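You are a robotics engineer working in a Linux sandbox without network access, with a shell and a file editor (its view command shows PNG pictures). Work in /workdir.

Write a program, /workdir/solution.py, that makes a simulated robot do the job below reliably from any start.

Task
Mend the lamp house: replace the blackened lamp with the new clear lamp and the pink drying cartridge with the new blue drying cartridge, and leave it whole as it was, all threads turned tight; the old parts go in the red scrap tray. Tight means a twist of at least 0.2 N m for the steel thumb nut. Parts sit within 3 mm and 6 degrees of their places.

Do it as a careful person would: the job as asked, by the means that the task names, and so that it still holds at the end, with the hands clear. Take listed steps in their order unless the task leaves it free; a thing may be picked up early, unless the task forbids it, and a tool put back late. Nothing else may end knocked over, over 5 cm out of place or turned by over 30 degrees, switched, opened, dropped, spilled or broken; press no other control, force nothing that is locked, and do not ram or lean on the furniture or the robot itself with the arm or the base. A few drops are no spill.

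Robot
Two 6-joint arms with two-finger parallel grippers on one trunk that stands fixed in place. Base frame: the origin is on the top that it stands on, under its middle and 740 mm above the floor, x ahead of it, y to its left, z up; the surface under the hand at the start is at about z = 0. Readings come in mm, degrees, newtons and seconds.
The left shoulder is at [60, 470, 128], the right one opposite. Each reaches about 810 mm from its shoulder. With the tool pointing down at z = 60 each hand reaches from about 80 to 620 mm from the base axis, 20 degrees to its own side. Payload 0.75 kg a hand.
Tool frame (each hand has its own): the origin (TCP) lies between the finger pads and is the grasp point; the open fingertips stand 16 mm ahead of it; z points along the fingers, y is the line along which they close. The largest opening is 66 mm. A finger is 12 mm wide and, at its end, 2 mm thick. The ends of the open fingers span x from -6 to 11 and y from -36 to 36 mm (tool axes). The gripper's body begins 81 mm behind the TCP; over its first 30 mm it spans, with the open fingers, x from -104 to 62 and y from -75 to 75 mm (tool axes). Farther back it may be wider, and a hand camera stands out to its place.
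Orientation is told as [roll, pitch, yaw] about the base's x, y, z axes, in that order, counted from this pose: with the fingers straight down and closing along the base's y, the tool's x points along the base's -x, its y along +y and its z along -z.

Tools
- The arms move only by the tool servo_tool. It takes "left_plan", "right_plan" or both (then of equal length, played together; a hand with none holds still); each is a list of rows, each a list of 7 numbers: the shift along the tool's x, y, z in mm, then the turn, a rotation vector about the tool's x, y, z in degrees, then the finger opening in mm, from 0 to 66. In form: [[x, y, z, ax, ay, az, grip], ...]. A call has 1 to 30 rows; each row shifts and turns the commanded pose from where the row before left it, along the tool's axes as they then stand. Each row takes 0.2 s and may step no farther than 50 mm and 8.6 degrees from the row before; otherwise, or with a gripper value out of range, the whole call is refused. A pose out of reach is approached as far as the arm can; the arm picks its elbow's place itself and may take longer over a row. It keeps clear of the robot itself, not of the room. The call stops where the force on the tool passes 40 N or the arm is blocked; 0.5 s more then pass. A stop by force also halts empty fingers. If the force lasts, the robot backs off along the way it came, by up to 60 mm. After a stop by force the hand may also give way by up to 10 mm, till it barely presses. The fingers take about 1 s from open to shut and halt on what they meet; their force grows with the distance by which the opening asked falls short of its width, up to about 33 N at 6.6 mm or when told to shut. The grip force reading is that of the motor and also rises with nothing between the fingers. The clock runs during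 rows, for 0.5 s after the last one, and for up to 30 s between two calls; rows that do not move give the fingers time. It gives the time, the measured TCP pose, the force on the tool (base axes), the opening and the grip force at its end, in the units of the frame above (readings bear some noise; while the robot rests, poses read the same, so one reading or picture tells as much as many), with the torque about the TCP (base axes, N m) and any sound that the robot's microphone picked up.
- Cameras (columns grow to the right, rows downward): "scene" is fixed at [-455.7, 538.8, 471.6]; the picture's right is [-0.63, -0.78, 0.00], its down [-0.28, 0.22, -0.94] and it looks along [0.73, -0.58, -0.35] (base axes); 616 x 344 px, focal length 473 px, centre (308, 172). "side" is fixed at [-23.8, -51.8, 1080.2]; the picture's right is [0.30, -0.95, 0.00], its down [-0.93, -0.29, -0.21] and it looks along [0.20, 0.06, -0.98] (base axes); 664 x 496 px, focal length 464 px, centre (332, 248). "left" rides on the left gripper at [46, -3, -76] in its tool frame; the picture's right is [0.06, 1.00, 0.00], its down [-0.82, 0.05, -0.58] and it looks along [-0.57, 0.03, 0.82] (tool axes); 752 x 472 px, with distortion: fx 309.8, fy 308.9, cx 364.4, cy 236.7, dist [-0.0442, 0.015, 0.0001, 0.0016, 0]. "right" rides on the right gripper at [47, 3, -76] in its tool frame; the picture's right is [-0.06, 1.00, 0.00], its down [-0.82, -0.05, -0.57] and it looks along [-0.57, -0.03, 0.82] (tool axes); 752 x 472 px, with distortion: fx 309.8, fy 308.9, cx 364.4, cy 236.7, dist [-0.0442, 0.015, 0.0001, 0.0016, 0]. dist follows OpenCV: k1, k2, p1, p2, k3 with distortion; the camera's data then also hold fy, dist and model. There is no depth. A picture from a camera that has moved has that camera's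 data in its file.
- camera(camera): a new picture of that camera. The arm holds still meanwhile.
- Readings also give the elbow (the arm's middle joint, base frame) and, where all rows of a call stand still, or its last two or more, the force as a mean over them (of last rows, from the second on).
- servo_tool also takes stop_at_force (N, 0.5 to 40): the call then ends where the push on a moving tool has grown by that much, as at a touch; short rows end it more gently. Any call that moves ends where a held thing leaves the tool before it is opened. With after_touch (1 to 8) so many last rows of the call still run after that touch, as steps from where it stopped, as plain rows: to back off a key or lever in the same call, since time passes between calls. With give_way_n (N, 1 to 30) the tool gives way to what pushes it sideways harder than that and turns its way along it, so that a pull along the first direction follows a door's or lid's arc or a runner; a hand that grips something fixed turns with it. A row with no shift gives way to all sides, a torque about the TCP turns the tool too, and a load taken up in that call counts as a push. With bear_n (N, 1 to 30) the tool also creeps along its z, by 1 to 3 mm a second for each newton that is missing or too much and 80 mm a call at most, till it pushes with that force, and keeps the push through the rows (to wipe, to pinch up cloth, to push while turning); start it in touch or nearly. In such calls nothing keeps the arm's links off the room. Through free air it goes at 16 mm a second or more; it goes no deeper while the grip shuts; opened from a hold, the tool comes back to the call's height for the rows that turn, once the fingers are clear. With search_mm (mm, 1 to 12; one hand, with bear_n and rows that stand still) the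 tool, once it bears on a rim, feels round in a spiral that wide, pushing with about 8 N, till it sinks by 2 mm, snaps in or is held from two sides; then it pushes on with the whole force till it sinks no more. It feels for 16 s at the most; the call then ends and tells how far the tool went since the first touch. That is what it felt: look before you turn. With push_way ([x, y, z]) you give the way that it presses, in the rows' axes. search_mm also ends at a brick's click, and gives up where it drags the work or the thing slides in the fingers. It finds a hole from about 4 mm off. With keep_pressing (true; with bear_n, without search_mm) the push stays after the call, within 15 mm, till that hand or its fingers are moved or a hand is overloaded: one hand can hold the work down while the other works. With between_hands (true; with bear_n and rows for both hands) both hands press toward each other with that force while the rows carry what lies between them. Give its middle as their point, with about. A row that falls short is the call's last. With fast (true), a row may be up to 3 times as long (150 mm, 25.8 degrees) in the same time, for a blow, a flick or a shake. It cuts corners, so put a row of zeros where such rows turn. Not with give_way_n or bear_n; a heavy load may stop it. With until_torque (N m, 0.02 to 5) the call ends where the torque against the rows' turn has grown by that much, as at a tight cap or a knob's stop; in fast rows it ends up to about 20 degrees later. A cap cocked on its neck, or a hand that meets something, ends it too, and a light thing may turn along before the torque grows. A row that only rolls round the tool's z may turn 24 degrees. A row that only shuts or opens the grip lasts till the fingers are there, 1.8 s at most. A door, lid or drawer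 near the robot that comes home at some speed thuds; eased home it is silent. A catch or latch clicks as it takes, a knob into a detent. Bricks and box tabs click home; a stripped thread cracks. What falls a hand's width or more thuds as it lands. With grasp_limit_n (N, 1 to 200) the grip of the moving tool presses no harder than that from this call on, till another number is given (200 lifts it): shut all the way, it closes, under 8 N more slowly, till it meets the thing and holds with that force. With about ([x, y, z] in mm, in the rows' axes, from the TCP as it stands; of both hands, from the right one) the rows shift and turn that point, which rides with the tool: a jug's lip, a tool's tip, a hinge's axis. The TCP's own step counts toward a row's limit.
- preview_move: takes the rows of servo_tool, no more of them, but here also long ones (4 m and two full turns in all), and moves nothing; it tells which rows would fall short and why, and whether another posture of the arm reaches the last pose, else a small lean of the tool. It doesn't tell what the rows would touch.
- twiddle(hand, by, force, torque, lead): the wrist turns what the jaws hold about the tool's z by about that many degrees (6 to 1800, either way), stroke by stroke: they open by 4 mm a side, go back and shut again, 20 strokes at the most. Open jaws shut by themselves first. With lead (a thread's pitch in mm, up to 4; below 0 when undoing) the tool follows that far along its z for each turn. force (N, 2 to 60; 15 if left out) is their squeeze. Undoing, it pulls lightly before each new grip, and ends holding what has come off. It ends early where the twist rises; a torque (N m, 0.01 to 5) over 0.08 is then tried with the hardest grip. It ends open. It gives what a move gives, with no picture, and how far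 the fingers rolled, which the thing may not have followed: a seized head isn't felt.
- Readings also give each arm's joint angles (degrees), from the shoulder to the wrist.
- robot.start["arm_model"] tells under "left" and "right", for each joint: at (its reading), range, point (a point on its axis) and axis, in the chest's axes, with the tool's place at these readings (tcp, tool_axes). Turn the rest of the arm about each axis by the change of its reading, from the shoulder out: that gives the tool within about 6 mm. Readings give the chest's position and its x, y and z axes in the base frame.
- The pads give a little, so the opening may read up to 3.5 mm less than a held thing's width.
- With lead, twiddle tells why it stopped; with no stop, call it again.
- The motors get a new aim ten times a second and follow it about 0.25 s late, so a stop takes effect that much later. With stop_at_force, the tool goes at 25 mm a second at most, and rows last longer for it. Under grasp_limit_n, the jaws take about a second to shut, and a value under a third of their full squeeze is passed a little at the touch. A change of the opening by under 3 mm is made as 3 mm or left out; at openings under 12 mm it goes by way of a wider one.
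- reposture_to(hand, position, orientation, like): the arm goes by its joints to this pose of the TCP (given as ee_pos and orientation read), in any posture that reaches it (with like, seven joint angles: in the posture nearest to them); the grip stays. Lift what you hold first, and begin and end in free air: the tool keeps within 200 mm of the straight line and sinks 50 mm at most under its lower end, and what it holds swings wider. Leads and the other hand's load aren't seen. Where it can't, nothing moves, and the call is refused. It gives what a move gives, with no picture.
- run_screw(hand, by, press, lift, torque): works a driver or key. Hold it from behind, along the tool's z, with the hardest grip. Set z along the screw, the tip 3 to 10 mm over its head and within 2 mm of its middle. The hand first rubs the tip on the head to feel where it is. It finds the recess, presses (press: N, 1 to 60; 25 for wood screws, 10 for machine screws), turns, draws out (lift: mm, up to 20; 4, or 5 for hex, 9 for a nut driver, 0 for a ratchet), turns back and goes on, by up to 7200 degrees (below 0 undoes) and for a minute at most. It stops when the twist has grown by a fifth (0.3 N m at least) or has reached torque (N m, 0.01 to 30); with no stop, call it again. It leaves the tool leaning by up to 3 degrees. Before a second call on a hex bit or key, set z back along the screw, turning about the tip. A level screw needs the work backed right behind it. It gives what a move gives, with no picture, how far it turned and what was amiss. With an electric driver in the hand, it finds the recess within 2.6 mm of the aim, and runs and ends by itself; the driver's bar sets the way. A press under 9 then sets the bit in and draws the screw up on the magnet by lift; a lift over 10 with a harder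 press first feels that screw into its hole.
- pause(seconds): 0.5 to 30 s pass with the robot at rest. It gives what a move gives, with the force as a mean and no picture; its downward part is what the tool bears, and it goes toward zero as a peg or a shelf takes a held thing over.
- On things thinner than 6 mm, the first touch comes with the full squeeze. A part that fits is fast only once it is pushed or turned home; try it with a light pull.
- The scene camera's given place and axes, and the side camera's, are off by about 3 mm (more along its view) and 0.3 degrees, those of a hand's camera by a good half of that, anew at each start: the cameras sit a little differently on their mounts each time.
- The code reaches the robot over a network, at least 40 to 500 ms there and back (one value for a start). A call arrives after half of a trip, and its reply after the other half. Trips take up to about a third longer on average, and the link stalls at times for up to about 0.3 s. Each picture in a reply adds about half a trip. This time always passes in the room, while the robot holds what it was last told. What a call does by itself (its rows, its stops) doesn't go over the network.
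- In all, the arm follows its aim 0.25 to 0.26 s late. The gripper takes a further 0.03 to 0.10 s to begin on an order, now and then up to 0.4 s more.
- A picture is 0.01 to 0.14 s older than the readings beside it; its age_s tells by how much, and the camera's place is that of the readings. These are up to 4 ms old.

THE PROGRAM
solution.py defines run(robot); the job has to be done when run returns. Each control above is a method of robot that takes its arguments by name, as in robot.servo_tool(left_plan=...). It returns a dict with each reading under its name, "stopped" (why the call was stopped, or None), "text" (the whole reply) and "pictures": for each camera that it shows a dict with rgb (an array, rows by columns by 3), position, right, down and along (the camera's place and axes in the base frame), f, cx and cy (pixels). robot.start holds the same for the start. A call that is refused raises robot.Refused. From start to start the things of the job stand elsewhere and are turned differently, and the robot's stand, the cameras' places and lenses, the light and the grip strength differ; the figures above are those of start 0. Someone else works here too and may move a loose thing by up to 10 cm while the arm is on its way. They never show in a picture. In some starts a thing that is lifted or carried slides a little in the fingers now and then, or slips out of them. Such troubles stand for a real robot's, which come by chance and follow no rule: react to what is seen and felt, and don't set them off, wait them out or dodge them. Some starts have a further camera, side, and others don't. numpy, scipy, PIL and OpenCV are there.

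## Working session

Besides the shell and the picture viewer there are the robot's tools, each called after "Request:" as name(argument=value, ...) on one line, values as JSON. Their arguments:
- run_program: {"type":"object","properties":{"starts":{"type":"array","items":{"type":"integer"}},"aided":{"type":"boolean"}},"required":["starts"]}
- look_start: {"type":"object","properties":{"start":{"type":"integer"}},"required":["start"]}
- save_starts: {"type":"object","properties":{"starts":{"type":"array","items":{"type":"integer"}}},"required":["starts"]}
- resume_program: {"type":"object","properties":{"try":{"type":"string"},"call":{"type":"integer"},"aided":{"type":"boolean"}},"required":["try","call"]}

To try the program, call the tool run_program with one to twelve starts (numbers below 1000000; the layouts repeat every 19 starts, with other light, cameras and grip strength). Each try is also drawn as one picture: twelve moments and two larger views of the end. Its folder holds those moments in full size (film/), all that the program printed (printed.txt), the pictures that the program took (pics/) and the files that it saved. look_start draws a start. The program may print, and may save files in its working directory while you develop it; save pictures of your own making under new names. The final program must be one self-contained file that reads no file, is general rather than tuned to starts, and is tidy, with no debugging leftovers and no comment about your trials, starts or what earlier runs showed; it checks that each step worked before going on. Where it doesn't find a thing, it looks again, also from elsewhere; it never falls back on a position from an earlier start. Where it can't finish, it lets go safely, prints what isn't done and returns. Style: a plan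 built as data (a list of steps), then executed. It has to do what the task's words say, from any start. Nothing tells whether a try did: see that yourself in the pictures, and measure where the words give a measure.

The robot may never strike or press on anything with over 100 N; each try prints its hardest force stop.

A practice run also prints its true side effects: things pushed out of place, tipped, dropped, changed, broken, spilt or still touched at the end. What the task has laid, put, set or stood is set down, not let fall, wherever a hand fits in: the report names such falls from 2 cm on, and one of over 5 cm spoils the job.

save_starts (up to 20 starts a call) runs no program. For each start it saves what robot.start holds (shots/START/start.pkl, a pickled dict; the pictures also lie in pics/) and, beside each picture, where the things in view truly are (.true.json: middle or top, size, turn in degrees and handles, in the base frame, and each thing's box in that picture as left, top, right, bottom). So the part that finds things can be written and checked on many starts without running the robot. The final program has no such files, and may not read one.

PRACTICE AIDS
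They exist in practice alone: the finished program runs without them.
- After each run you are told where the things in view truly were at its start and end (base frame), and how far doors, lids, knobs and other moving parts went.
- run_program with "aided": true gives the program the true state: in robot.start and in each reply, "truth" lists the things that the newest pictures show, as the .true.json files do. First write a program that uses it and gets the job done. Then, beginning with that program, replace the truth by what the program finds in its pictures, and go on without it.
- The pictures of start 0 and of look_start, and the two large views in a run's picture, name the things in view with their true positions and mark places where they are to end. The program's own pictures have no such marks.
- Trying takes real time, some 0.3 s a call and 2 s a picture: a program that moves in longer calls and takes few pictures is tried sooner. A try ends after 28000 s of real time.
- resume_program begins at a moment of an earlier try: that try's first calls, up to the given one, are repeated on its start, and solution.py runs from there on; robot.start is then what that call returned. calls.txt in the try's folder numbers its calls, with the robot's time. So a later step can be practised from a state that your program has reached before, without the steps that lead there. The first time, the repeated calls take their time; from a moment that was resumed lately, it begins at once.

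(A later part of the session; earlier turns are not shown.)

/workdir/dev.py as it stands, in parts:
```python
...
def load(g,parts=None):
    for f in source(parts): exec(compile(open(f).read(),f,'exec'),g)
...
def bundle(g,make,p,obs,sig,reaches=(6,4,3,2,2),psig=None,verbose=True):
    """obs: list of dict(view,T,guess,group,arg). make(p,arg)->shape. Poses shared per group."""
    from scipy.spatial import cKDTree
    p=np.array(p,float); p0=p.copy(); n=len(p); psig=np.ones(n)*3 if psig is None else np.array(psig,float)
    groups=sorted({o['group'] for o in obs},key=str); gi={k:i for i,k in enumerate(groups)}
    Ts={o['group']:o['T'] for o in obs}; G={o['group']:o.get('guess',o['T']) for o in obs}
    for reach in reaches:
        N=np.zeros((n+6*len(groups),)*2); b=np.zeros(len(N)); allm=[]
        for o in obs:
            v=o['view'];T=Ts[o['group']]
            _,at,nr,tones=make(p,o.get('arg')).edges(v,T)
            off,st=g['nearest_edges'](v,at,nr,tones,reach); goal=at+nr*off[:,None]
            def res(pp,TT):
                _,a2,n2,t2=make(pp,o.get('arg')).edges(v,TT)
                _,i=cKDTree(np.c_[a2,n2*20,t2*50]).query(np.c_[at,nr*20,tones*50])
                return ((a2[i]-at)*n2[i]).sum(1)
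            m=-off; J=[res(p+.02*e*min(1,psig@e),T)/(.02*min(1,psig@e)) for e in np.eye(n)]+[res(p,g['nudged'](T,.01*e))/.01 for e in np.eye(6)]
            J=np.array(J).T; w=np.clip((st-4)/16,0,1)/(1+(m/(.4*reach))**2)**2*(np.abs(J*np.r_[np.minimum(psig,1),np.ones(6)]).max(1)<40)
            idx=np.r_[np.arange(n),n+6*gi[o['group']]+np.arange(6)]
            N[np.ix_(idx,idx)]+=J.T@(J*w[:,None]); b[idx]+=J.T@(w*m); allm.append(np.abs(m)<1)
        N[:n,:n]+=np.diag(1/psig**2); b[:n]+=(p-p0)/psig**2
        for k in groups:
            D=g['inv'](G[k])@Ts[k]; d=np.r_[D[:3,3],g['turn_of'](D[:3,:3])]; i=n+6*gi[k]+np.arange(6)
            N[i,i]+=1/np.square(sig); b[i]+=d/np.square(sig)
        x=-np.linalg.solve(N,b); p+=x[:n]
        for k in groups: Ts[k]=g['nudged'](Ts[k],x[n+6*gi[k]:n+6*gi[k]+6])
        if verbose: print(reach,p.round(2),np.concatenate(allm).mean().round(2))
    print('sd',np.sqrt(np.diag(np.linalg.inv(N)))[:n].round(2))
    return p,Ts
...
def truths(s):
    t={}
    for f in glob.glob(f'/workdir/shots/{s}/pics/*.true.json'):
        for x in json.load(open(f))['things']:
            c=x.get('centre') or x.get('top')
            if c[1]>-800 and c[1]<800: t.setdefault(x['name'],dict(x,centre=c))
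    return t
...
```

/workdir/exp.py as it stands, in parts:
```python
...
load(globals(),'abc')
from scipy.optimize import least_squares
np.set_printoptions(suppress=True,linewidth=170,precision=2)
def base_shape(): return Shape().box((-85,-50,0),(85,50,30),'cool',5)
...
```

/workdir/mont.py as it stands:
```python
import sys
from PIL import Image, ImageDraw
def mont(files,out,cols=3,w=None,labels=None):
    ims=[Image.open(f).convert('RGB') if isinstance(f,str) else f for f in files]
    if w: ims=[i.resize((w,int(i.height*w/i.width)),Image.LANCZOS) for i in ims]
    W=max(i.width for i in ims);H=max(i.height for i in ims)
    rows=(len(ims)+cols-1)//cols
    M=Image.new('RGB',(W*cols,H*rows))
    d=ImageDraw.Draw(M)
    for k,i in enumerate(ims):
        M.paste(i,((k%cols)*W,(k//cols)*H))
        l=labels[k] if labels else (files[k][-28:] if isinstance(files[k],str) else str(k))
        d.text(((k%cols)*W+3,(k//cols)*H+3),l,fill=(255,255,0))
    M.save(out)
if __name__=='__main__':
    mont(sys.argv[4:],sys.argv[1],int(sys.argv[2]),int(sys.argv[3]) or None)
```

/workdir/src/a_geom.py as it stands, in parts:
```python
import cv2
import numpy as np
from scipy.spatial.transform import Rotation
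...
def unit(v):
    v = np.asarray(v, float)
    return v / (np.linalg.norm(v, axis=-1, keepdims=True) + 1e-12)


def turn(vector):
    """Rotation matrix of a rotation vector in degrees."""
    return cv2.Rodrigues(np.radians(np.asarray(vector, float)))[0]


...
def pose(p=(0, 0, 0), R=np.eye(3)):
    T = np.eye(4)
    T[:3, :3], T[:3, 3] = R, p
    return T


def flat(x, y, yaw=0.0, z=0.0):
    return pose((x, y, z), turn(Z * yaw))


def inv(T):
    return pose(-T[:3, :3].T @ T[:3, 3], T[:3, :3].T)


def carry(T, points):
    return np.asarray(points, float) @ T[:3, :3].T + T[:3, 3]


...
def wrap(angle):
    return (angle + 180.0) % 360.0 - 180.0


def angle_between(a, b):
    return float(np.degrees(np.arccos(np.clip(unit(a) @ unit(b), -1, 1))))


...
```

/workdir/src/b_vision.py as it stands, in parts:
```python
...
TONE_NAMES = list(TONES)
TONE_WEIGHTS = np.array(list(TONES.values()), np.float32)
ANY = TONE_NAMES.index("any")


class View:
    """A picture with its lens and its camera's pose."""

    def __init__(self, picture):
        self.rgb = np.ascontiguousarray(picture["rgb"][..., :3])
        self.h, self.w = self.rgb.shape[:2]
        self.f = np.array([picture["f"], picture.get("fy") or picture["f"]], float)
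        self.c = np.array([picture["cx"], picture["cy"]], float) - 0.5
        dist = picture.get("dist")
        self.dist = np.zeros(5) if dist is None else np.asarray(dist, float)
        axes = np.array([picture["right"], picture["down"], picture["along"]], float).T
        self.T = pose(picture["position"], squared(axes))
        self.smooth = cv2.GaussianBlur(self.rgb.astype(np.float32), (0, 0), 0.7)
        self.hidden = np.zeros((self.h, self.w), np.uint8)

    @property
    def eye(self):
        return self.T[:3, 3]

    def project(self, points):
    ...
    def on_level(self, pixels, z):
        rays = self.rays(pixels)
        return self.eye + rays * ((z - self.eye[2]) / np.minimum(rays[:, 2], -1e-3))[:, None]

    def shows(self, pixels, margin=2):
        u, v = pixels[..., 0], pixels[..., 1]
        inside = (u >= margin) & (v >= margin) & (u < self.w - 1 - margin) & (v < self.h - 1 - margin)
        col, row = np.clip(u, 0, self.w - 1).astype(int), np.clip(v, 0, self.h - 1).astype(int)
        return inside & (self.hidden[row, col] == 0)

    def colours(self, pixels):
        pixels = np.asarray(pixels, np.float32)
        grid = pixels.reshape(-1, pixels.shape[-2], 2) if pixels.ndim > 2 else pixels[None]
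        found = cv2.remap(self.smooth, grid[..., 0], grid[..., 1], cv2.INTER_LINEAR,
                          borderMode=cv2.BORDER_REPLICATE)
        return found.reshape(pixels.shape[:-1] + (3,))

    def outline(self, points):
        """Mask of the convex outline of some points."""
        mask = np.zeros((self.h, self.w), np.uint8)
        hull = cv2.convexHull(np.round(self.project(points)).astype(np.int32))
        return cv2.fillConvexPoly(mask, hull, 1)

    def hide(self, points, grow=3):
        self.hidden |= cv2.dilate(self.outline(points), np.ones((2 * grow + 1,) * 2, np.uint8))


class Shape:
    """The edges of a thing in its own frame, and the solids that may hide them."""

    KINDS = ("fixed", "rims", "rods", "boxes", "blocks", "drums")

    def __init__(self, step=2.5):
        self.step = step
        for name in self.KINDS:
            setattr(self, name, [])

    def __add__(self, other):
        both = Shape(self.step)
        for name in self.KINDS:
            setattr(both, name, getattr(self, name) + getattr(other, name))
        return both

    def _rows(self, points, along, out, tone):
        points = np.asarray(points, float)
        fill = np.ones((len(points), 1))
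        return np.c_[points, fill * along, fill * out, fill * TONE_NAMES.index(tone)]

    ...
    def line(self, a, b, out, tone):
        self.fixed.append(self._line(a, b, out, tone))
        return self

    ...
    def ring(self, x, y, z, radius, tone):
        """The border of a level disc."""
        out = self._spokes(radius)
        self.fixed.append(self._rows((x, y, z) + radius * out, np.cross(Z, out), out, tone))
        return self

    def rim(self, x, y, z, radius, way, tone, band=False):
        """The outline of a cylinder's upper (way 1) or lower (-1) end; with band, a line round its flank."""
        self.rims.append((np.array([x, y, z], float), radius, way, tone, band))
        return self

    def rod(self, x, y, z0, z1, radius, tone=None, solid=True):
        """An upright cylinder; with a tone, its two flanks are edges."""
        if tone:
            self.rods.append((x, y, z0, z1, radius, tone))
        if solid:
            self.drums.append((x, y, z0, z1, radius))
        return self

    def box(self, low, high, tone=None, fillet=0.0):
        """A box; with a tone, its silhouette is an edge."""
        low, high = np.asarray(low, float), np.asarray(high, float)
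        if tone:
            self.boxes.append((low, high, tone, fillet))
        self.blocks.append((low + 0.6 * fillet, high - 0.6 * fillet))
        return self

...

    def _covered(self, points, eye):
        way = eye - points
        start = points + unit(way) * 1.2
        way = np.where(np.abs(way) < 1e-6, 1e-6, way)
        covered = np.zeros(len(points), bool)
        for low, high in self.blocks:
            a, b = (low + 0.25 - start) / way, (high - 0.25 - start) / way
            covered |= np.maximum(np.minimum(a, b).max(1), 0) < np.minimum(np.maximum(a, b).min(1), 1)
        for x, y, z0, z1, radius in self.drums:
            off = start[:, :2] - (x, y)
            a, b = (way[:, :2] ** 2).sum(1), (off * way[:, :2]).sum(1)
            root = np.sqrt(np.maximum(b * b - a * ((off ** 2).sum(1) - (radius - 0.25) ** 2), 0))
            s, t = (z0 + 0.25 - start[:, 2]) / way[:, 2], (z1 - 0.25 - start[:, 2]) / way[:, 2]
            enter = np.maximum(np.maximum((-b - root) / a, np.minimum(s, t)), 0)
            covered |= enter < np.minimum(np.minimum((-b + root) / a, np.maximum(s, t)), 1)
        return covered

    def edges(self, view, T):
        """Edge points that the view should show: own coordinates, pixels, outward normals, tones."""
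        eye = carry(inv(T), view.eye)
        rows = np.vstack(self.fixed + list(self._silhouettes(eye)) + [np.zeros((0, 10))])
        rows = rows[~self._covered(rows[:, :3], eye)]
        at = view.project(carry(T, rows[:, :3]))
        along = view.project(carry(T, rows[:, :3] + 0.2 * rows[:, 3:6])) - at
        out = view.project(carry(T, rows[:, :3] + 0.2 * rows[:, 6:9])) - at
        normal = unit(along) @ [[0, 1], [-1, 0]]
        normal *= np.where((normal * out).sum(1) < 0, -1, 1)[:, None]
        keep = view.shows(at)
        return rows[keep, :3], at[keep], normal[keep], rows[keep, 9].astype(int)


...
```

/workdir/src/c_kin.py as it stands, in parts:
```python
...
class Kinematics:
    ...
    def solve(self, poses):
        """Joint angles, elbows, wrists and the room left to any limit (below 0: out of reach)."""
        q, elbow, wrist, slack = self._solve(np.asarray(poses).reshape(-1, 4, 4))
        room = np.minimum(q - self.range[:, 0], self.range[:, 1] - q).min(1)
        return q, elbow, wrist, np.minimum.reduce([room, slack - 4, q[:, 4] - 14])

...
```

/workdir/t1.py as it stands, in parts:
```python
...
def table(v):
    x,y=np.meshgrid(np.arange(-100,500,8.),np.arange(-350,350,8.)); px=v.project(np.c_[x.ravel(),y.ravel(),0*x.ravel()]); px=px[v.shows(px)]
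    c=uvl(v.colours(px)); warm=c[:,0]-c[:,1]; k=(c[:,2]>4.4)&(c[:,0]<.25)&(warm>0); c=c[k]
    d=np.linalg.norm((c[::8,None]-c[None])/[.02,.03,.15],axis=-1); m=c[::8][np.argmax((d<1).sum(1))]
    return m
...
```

View /workdir/v/a.png

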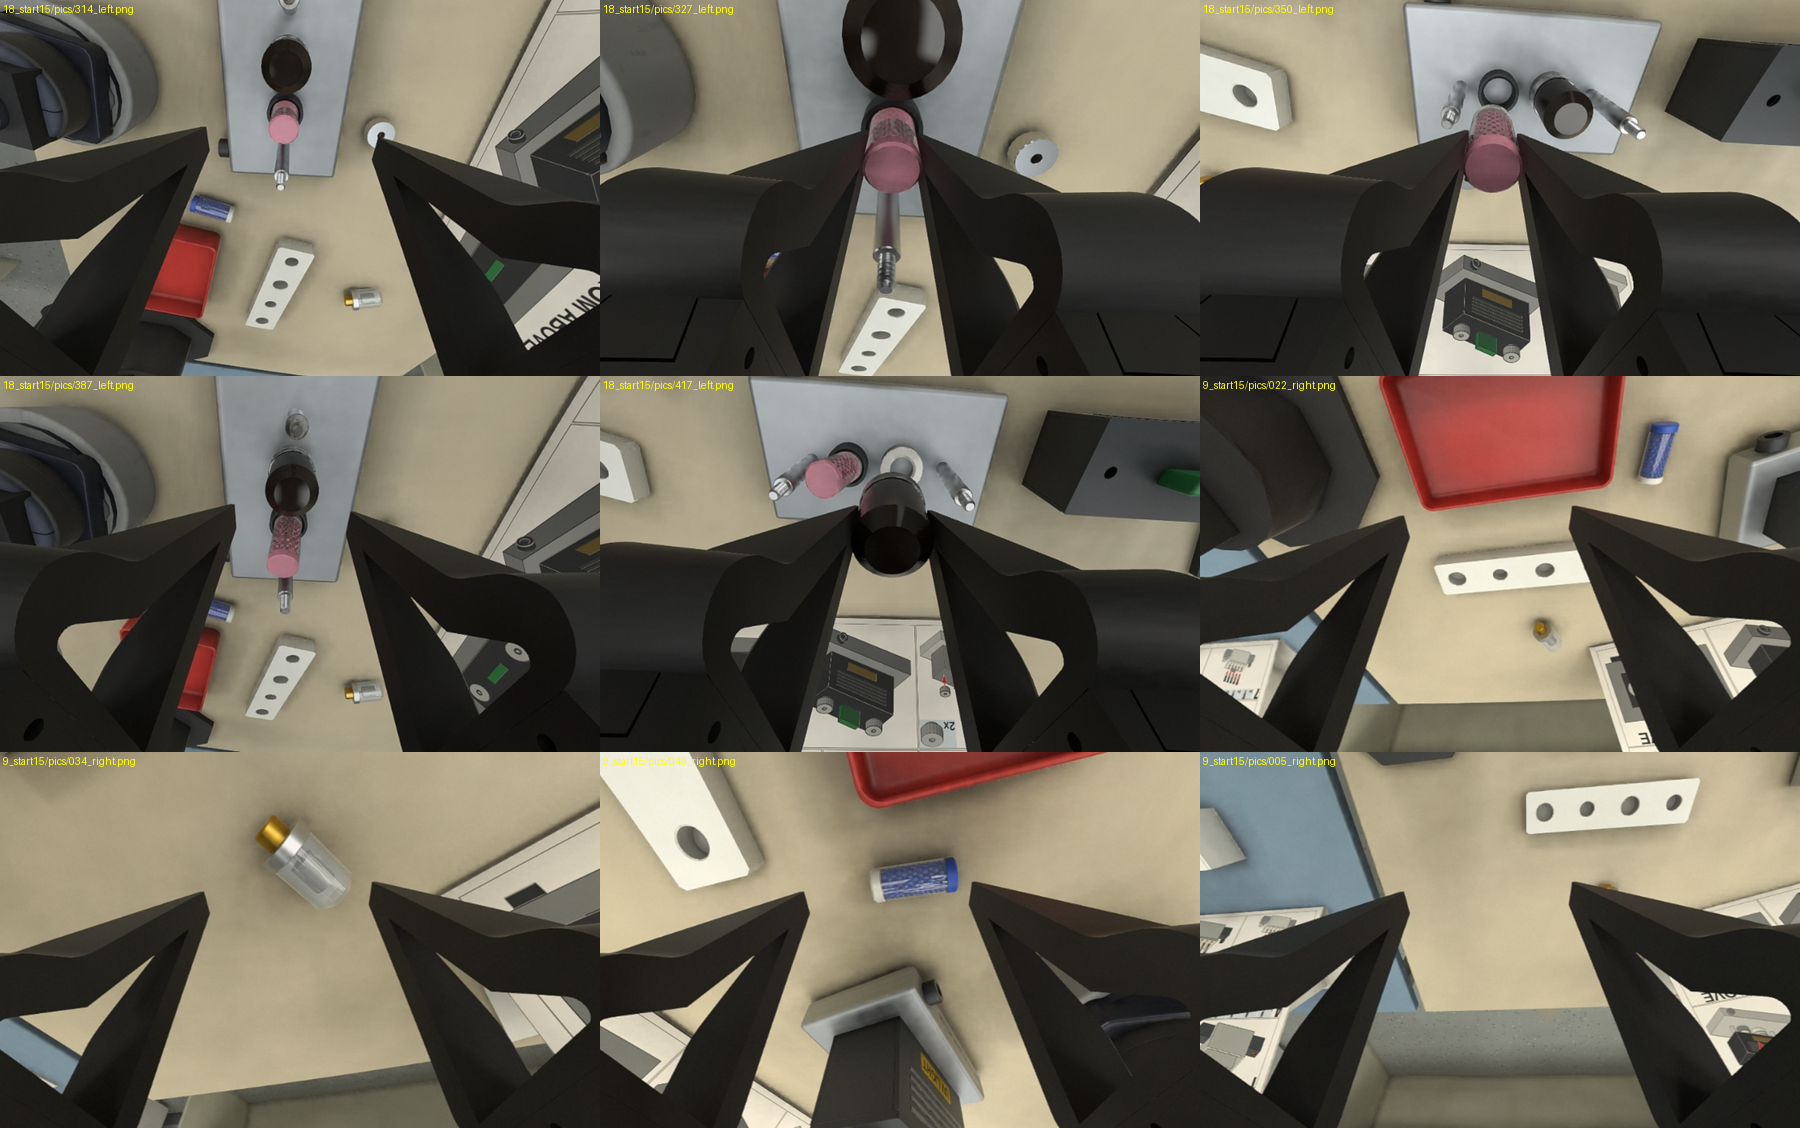

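```bash
cd /workdir && python3 - <<'E'
import re
p='src/b_vision.py'; s=open(p).read()
s=s.replace('''        self.hidden = np.zeros((self.h, self.w), np.uint8)

    @property
    def eye''','''        self.hidden = np.zeros((self.h, self.w), np.uint8)
        self.blockers = []

    @property
    def eye''')
s=s.replace('''    def colours(self, pixels):''','''    def sees(self, points):
        """Which points are in the picture, with none of the known bodies in front of them."""
        seen = self.shows(self.project(points))
        for shape, T in self.blockers:
            if seen.any():
                back = inv(T)
                seen[seen] = ~shape.covers(carry(back, points[seen]), carry(back, self.eye))
        return seen

    def colours(self, pixels):''')
s=s.replace('''        self.hidden |= cv2.dilate(self.outline(points), np.ones((2 * grow + 1,) * 2, np.uint8))
''','''        self.hidden |= cv2.dilate(self.outline(points), np.ones((2 * grow + 1,) * 2, np.uint8))

    @cached_property
    def classes(self):
        """For each named colour, how well each pixel has it, judged against the colour of the table."""
        r, g, b = np.log(self.smooth + 4).transpose(2, 0, 1)
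        tint = np.stack([r - g, b - r, g], -1)
        pixels = np.mgrid[0:self.w:7, 0:self.h:7].reshape(2, -1).T
        near = (np.abs(self.on_level(pixels, 0)[:, :2]) < 550).all(1)
        u, w, light = (some := tint[pixels[:, 1], pixels[:, 0]]).T
        some = some[near & (np.abs(u) < 0.2) & (w > -0.38) & (light > 4.5)]
        if len(some):
            alike = (np.abs(some[::6, None] - some) < (0.02, 0.03, 0.12)).all(-1).sum(1)
            tint = tint - some[::6][np.argmax(alike * np.exp(-some[::6, 1] / 0.08))]
        return {name: np.clip((np.minimum(tint - low, high - tint) / (0.04, 0.04, 0.15)).min(-1) + 0.5, 0, 1)
                for name, (low, high) in COLOURS.items()}
''')
s=s.replace('''ANY = TONE_NAMES.index("any")
''','''ANY = TONE_NAMES.index("any")

# Bounds on the logarithms of red over green, blue over red, and green, less those of the table.
COLOURS = {"table": ((-0.06, -0.08, -0.75), (0.06, 0.065, 0.3)), "pale": ((-0.14, 0.075, -0.35), (0.03, 0.34, 2)),
           "white": ((-0.14, 0.09, 0.08), (0.03, 0.34, 2)), "grey": ((-0.14, 0.06, -0.75), (0.04, 0.34, 0.7)),
           "dark": ((-0.2, -0.05, -9), (0.2, 0.42, -0.5)), "blue": ((-0.6, 0.38, -9), (0.0, 9, 1)),
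           "green": ((-9, -9, -9), (-0.3, 0.75, 1)), "red": ((0.45, -9, -9), (9, -0.25, 1)),
           "brass": ((0.03, -9, -1.2), (0.45, -0.17, 1)), "pink": ((0.12, -0.35, -1), (0.5, 0.12, 1))}
''')
s=s.replace('''    def _rows(self''','''    def moved(self, by):
        x, y, z = by = np.asarray(by, float)
        new = Shape(self.step)
        new.fixed = [rows + np.r_[by, np.zeros(7)] for rows in self.fixed]
        new.rims = [(centre + by, *rest) for centre, *rest in self.rims]
        for name in ("rods", "drums"):
            setattr(new, name, [(a + x, b + y, c + z, d + z, *rest) for a, b, c, d, *rest in getattr(self, name)])
        for name in ("boxes", "blocks"):
            setattr(new, name, [(low + by, high + by, *rest) for low, high, *rest in getattr(self, name)])
        return new

    def distance(self, points):
        """How far points are from the solids; below 0 inside."""
        parts = [np.abs(points - (low + high) / 2) - (high - low) / 2 for low, high in self.blocks]
        parts += [np.stack([np.hypot(points[..., 0] - x, points[..., 1] - y) - radius,
                            np.abs(points[..., 2] - (z0 + z1) / 2) - (z1 - z0) / 2], -1)
                  for x, y, z0, z1, radius in self.drums]
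        return np.min([np.linalg.norm(np.maximum(d, 0), axis=-1) + np.minimum(d.max(-1), 0) for d in parts], 0)

    def _rows(self''',1)
s=s.replace('def _covered(self, points, eye):','def covers(self, points, eye):').replace('self._covered(','self.covers(')
s=s.replace('''        keep = view.shows(at)
        return rows''','''        keep = view.sees(carry(T, rows[:, :3]))
        return rows''')
s+='''

class Patches:
    """Coloured spots on a thing and on the table round it, for finding it anywhere in a picture."""

    UNKNOWN = 0.4

    def __init__(self):
        self.groups = {}

    def add(self, group, points, normals):
        """A group is named by its colour, and by a further word if that colour has several."""
        rows = np.c_[points, np.broadcast_to(unit(normals), np.shape(points))]
        self.groups[group] = np.vstack([self.groups.get(group, np.zeros((0, 6))), rows])
        return self

    def face(self, group, xs, ys, zs, normal):
        return self.add(group, np.array(list(product(xs, ys, zs)), float), normal)

    def barrel(self, group, radius, zs):
        for angle in range(0, 360, 45):
            out = turn(Z * angle)[0]
            self.add(group, [0.8 * radius * out + Z * z for z in zs], out)
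        return self

    def disc(self, group, radius, z, way=1, x=0.0):
        return self.add(group, [(x, 0, z) + radius * turn(Z * angle)[0] for angle in range(0, 360, 72)], Z * way)

    def resting(self, rest, spots, margin):
        """The same, laid on the table in the given way, with spots of table round the given outline."""
        new = Patches()
        for group, rows in self.groups.items():
            new.add(group, carry(rest, rows[:, :3]), rows[:, 3:] @ rest[:3, :3].T)
        low, high = carry(rest, spots).min(0), carry(rest, spots).max(0)
        xs, ys = (np.linspace(low[i], high[i], 7)[1::2] for i in (0, 1))
        for way, edge in ((-1, low - margin), (1, high + margin)):
            new.face("table", xs, edge[1:2], [0], Y * way * high[2] + Z * margin)
            new.face("table", edge[:1], ys, [0], X * way * high[2] + Z * margin)
        return new

    def evidence(self, view, places, careful):
        """How strongly a picture speaks for the thing being at each of the places (x, y, yaw)."""
        cos, sin = np.cos(np.radians(places[:, 2:])), np.sin(np.radians(places[:, 2:]))

        def turned(v):
            return np.stack([cos * v[:, 0] - sin * v[:, 1], sin * v[:, 0] + cos * v[:, 1], 0 * cos + v[:, 2]], -1)

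        total = np.zeros(len(places))
        for group, rows in self.groups.items():
            points = turned(rows[:, :3]) + places[:, None] * (1, 1, 0)
            facing = np.clip((turned(rows[:, 3:]) * unit(view.eye - points)).sum(-1) - 0.1, 0, 0.4)
            at = view.project(points)
            seen = view.sees(points) if careful else view.shows(at)
            col, row = np.clip(np.round(at), 0, (view.w - 1, view.h - 1)).astype(int).transpose(2, 0, 1)
            match = np.where(seen, view.classes[group.split()[0]][row, col], self.UNKNOWN)
            mean = ((match * facing).sum(1) + 0.02 * self.UNKNOWN) / (facing.sum(1) + 0.02)
            total += np.log((mean + 0.06) / (self.UNKNOWN + 0.06))
        return total / len(self.groups)

    def search(self, views, cell, yaws, allowed):
        """The best place (x, y, yaw) and the evidence for it; the first group's colour gives the seeds."""
        def rate(places, careful):
            return sum(np.maximum(self.evidence(view, places, careful), -0.25) for view in views)

        group, rows = next(iter(self.groups.items()))
        anchors = rows[np.linspace(0, len(rows) - 1, 3).astype(int), :3]
        seeds = [np.zeros((0, 3))]
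        for view, anchor in product(views, anchors):
            pixels = np.argwhere((view.classes[group.split()[0]] > 0.5) & (view.hidden == 0))[:, ::-1]
            if len(pixels):
                spots = view.on_level(pixels[::1 + len(pixels) // 8000], anchor[2])
                spots = np.unique(np.round(spots / (cell, cell, 0.1)), axis=0) * (cell, cell, 0.1)
                spots = spots[view.sees(spots) & (np.abs(spots) < 800).all(1)]
                seeds += [(spots - turn(Z * yaw) @ anchor) * (1, 1, 0) + Z * yaw for yaw in yaws]
        seeds = np.unique(np.round(np.vstack(seeds) / (cell, cell, 1)), axis=0) * (cell, cell, 1)
        seeds = seeds[allowed(seeds[:, :2])]
        if not len(seeds):
            return None, 0.0
        scores = np.concatenate([rate(chunk, False) for chunk in np.array_split(seeds, 1 + len(seeds) // 4000)])
        places = seeds[np.argsort(-scores)[:300]]
        random, spread = np.random.default_rng(0), np.array([cell, cell, yaws[1] - yaws[0]]) * 0.6
        for shrink in (1.0, 0.7, 0.45, 0.25):
            places = places[np.argsort(-rate(places, True))[:10]]
            places = np.vstack([places, (places + random.normal(size=(24, 1, 3)) * spread * shrink).reshape(-1, 3)])
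        scores = rate(places, True)
        return places[scores > scores.max() - 0.02][0], float(scores.max())
'''
open(p,'w').write(s)
p='src/a_geom.py'; s=open(p).read()
s=s.replace('import cv2\n','from functools import cached_property\nfrom itertools import product\n\nimport cv2\n').replace('from scipy.spatial','from scipy.optimize import least_squares\nfrom scipy.spatial')
open(p,'w').write(s)
E
cat > src/d_things.py <<'E'


# ------------------------------------------------------------------ the things

class Thing:
    """Something on the table, on the lamp house or in a hand (its host)."""

    def __init__(self, name, shape, patches, low, high, rests=(np.eye(4),), cell=10, yaws=range(0, 180, 10)):
        self.name, self.shape, self.rests, self.cell, self.yaws = name, shape, rests, cell, yaws
        self.corners = np.array(list(product(*zip(low, high))), float)
        self.patches = [patches.resting(rest, self.corners, 1.2 * cell + 2) for rest in rests]
        self.host, self.local = None, None

    @property
    def T(self):
        return self.local if self.host is None or self.local is None else self.host.T @ self.local

    def put(self, local, host=None):
        self.host, self.local = host, local


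class Part(Thing):
    """A round part with its origin at its lower end; it is gripped where it has the given radius."""

    def __init__(self, name, shape, patches, length, radius, widest, top_grip, slant_grip):
        self.length, self.radius, self.widest = length, radius, widest
        self.top_grip, self.slant_grip = top_grip, slant_grip
        self.lying = pose((0, 0, (radius + widest) / 2), turn(Y * 90)) @ pose((0, 0, -length / 2))
        super().__init__(name, shape, patches, (-widest, -widest, 0), (widest, widest, length),
                         (self.lying, np.eye(4)), 5, range(0, 360, 20))


STUDS = (-48.0, 48.0)
HOOD_SEAT, LAMP_SEAT, CARTRIDGE_SEAT = pose((0, 0, 30)), pose((-18, 0, 30.5)), pose((20.8, 0, 29.8))
NUT_SEATS = [pose((x, 0, 96)) for x in STUDS]
LEAFLET_REST = pose((0, -97, 1), turn(X * -28.4))


def make_house():
    shape = Shape().box((-85, -50, 0), (85, 50, 30), "cool", 5).box((45, -60, 5), (70, -50, 25))
    shape.box((-70, 50, 5), (-45, 60, 25))
    x = LAMP_SEAT[0, 3]
    shape.rod(x, 0, 30, 41.5, 14.5).ring(x, 0, 41.5, 14.5, "light").ring(x, 0, 41.5, 8.3, "dark")
    x = CARTRIDGE_SEAT[0, 3]
    shape.rod(x, 0, 30, 43.5, 14, "dark").rim(x, 0, 43.5, 14, 1, "dark").rim(x, 0, 30, 14, -1, "dark")
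    for x in STUDS:
        shape = shape + Shape(1.5).rod(x, 0, 30, 93, 4.8, "any").rod(x, 0, 93, 104, 3, "any").ring(x, 0, 105, 2.3, "any")
    patches = Patches().face("green", (-12, -4, 4, 12), [0], [117], Z)
    patches.face("dark top", (-26, 0, 26), (-21, 21), [96], Z).face("dark top", (-60, 60), (-24, 24), [96], Z)
    for way in (-1, 1):
        patches.face("green", (-10, 0, 10), [5 * way], [108], Y * way)
        patches.face("dark side", (-58, -40, 40, 58), [29 * way], (38, 62, 88), Y * way)
        patches.face("dark side", [65 * way], (-20, 0, 20), (38, 62, 88), X * way)
        patches.face("grey", (-78, -40, 0, 40, 78), [42 * way], [30], Z + Y * 3 * way)
        patches.face("grey", [77 * way], (-25, 0, 25), [30], Z + X * 3 * way)
    return Thing("lamp house", shape, patches, (-85, -50, 0), (85, 50, 96), cell=8)


def make_hood():
    shape = Shape().box((-65, -29, 0), (65, 29, 66), "dark").box((-17, -5, 64), (17, 5, 90), "green", 2)
    patches = Patches().face("green", (-12, -4, 4, 12), [0], [87], Z)
    patches.face("dark", (-60, -26, 0, 26, 60), (-23, 23), [66], Z)
    for way in (-1, 1):
        shape.ring(48 * way, 0, 66, 3.5, "any")
        patches.face("dark", (-58, -40, 40, 58), [29 * way], (8, 32, 58), Y * way)
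        patches.face("dark", [65 * way], (-20, 0, 20), (8, 32, 58), X * way)
    return Thing("hood", shape, patches, (-65, -29, 0), (65, 29, 66), cell=8)


def make_nut(name):
    shape = Shape(1.5).rod(0, 0, 0, 17, 12.7, "any").rim(0, 0, 0, 12.7, -1, "any")
    shape.ring(0, 0, 17, 12.7, "light").ring(0, 0, 17, 3.4, "dark")
    patches = Patches().disc("pale", 8, 17).disc("pale", 8, 0, -1).barrel("grey", 12.7, (5, 12))
    return Part(name, shape, patches, 17, 12.7, 12.7, 7.5, 9)


def make_lamp(name, colour, tone):
    shape = Shape(1.5).rod(0, 0, 0, 11.7, 7.65, "brass").rim(0, 0, 0.4, 7.25, -1, "brass")
    shape.rod(0, 0, 11.7, 19.4, 15).rim(0, 0, 11.7, 15, -1, "any").rim(0, 0, 19.4, 15, 1, "any", True)
    shape.rod(0, 0, 19.4, 51.4, 13.1, tone).rim(0, 0, 51.4, 13.1, 1, tone)
    shape.rod(0, 0, 51.4, 56, 7.9).rim(0, 0, 56, 7.9, 1, tone)
    patches = Patches().barrel(colour, 13.1, (24, 31, 38, 45, 51)).disc(colour, 6, 56)
    patches.barrel("brass", 7.65, (2, 5, 8)).disc("brass", 4, 0, -1)
    return Part(name, shape, patches, 56, 13.1, 15, 36, 40)


def make_cartridge(name, colour, tone):
    shape = Shape(1.5).rod(0, 0, 0, 6.3, 9.8, "light").rim(0, 0, 0.5, 9.3, -1, "light").rim(0, 0, 6.3, 9.8, -1, tone, True)
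    shape.rod(0, 0, 6.3, 42, 8.8, tone).rod(0, 0, 42, 48, 10, tone).rim(0, 0, 48, 10, 1, tone)
    patches = Patches().barrel(colour, 9, (11, 20, 29, 38, 45)).disc(colour, 6, 48)
    patches.barrel("grey", 9.8, (1, 3)).disc("grey", 5, 0, -1)
    return Part(name, shape, patches, 48, 9.9, 10, 34, 36)


def make_holder():
    shape = Shape().box((-100.5, -24, 0), (100.5, 24, 19))
    for way in (-1, 1):
        shape.line((-98, 24 * way, 19), (98, 24 * way, 19), Y * way, "light")
        shape.line((100.5 * way, -21, 19), (100.5 * way, 21, 19), X * way, "light")
    for x, radius in ((-77.7, 8.66), (-25.9, 10.65), (25.9, 8.66), (77.7, 10.65)):
        shape.ring(x, 0, 19, radius, "dark")
    patches = Patches().face("white", (-95, -52, 0, 52, 95), (-18, 0, 18), [19], Z)
    return Thing("holder", shape, patches, (-100.5, -24, 0), (100.5, 24, 19), cell=8)


def make_tray():
    shape = Shape().box((-85, -55, 0), (85, 55, 4))
    for way in (-1, 1):
        shape.box((-85, 53.5 * way - 1.5, 0), (85, 53.5 * way + 1.5, 30))
        shape.box((83.5 * way - 1.5, -55, 0), (83.5 * way + 1.5, 55, 30))
        shape.line((-75, 55 * way, 30), (75, 55 * way, 30), Y * way, "red")
        shape.line((85 * way, -45, 30), (85 * way, 45, 30), X * way, "red")
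    patches = Patches().face("red", (-77, -40, 0, 40, 77), (-47, 0, 47), [28], Z)
    return Thing("tray", shape, patches, (-85, -55, 0), (85, 55, 30))


def make_leaflet():
    """The leaning board, in a frame with z up its face."""
    shape = Shape(6).box((-212, 0, 0), (212, 5, 302)).box((-170, 0, 0), (170, 90, 210)).box((-170, 0, 0), (170, 170, 110))
    for way in (-1, 1):
        shape.line((210 * way, 0, 0), (210 * way, 0, 300), X * way, "any")
        shape.line((-210, 0, 150 + 150 * way), (210, 0, 150 + 150 * way), Z * way, "cool" if way < 0 else "any")
    patches = Patches().face("dark", (-45, -20, 0), [0], [88], -Y).face("dark", (85, 125, 165), [0], (55, 85), -Y)
    patches.face("dark", [160], [0], [215], -Y)
    patches.face("pale", (-190, -130, -70, 35, 120, 190), [0], [8], -Y).face("pale", (-170, -80, 20), [0], [240], -Y)
    patches.face("pale", (-198, 200), [0], (60, 110, 160, 230), -Y).face("pale", (-80, 30), [0], [130], -Y)
    return Thing("leaflet", shape, patches, (-210, 0, 0), (210, 0, 30), (LEAFLET_REST,), 18, range(0, 360, 8))


def robot_bodies():
    """The mast between the arms and the feet of the arms."""
    feet = Shape().rod(0, 0, 0, 45, 50).box((-34, -32, 0), (36, 32, 88))
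    for y in (-470, 470):
        feet.rod(60, y, 0, 20, 108).rod(60, y, 0, 150, 70).box((-155, y - 50, 0), (0, y + 50, 60))
    return [(feet, np.eye(4)), (Shape().rod(0, 0, 0, 900, 26), pose((3, 0, 71), turn(Y * -18)))]
E
cat > t2.py <<'E'
from dev import *
load(globals(),'abcd')
import time
np.set_printoptions(suppress=True,linewidth=170,precision=1)
def arm_bodies(st):
    out=[]
    for side in('left','right'):
        class R: start=st
        a=Arm(R,side); _,e,w,_=a.kin.solve(a.T)
        for p,q,r in((a.kin.shoulder,e[0],45),(e[0],w[0],42),(w[0],a.T[:3,3],55)):
            z=unit(q-p); out.append((Shape().rod(0,0,0,np.linalg.norm(q-p),r),pose(p,turn(unit(np.cross(Z,z))*angle_between(Z,z)))))
    return out
cams=sys.argv[1].split(',')
for s in map(int,sys.argv[2].split(',')) if len(sys.argv)>2 else range(39):
    st=pickle.load(open(f'shots/{s}/start.pkl','rb')); t=truths(s)
    views=[View(st['pictures'][c]) for c in cams]; B=robot_bodies()+arm_bodies(st); row=[]; t0=time.time()
    for th,n in((make_leaflet(),'leaflet'),(make_tray(),'lamp scrap'),(make_house(),'lamp hood'),(make_holder(),'spares holder'),(make_cartridge('c','blue','blue'),'blue drying cartridge'),(make_lamp('l','grey','cool'),'clear lamp')):
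        for v in views: v.blockers=B
        ok=lambda xy:(np.abs(xy-(150,0))<(620,520)).all(1)
        p,e=th.patches[0].search(views,th.cell,th.yaws,ok)
        if p is None: row.append('none'); continue
        T=flat(*p)@th.rests[0]; sh=th.shape+(make_hood().shape.moved((0,0,30)) if n=='lamp hood' else Shape())
        x=t.get(n); d='?' if x is None else '%d/%d'%(np.hypot(*(p[:2]-x['centre'][:2])),abs(wrap(2*(p[2]-x['yaw'])))/2)
        row.append('%.2f:%s'%(e,d)+('*' if x and np.hypot(*(p[:2]-x['centre'][:2]))>15 else ''))
        if e>.25: B=B+[(sh,T)]
    print(s,' '.join('%-12s'%r for r in row),'%.1fs'%(time.time()-t0))
E
python3 t2.py scene,side 0,1,2,3,4,5,6,7,8,9,10,11,12,13,14,15,16,17,18
```

```text
0 1.51:9/1     1.61:4/0     1.61:4/1     0.93:4/2     1.51:2/1     0.93:10/72   9.0s
1 1.19:8/0     1.26:4/0     1.45:8/3     1.25:7/4     1.29:6/3     1.04:601/30* 9.0s
2 1.10:10/0    1.33:3/1     1.48:3/2     1.61:6/1     1.28:5/5     1.14:2/82    9.3s
3 1.37:7/1     1.61:5/0     1.61:4/1     1.24:4/1     1.61:2/2     0.96:247/61* 6.6s
4 1.12:3/1     1.56:3/0     1.50:2/1     1.23:3/1     1.34:1/4     1.19:2/79    7.7s
5 1.42:4/3     0.58:9/3     1.61:4/2     1.50:3/0     1.33:3/5     1.24:5/89    8.2s
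6 1.28:?       1.63:1/3     1.52:3/2     1.19:4/2     1.51:2/6     1.00:330/60* 9.2s
7 1.02:?       1.66:2/1     1.37:4/0     1.10:?       1.53:4/8     0.76:258/40* 8.2s
8 1.55:7/0     1.66:1/1     1.02:4/0     1.37:5/0     1.10:4/5     0.98:2/81    9.6s
9 1.45:5/0     1.48:4/4     1.64:3/0     1.46:1/2     1.47:4/15    1.66:2/86    7.0s
10 1.52:6/1     1.36:6/2     1.30:3/1     1.50:3/5     1.37:6/6     1.61:3/82    10.7s
11 1.34:4/0     1.31:3/1     1.59:5/1     1.66:5/1     0.81:23/25*  0.83:3/79    7.0s
12 1.22:15/0*   1.39:2/1     1.64:5/2     1.39:6/2     1.27:3/3     1.43:5/84    6.2s
13 1.47:18/0*   1.46:8/3     1.58:2/0     1.14:526/61* 1.03:9/0     1.23:8/80    6.6s
14 1.55:6/0     1.59:5/3     1.65:2/1     1.39:6/0     1.66:2/1     0.91:577/2*  9.5s
15 1.32:3/1     1.52:6/3     1.64:0/1     1.46:0/2     1.27:1/1     1.52:2/86    7.0s
16 1.20:5/0     1.19:4/5     1.64:4/0     1.61:7/1     1.61:4/3     1.03:406/86* 8.8s
17 1.17:5/1     1.61:3/2     1.62:5/0     1.24:3/0     1.22:1/1     0.80:213/2*  7.1s
18 1.40:13/0    1.66:5/1     1.60:2/1     1.66:1/0     1.41:3/2     1.41:2/82    8.1s
```

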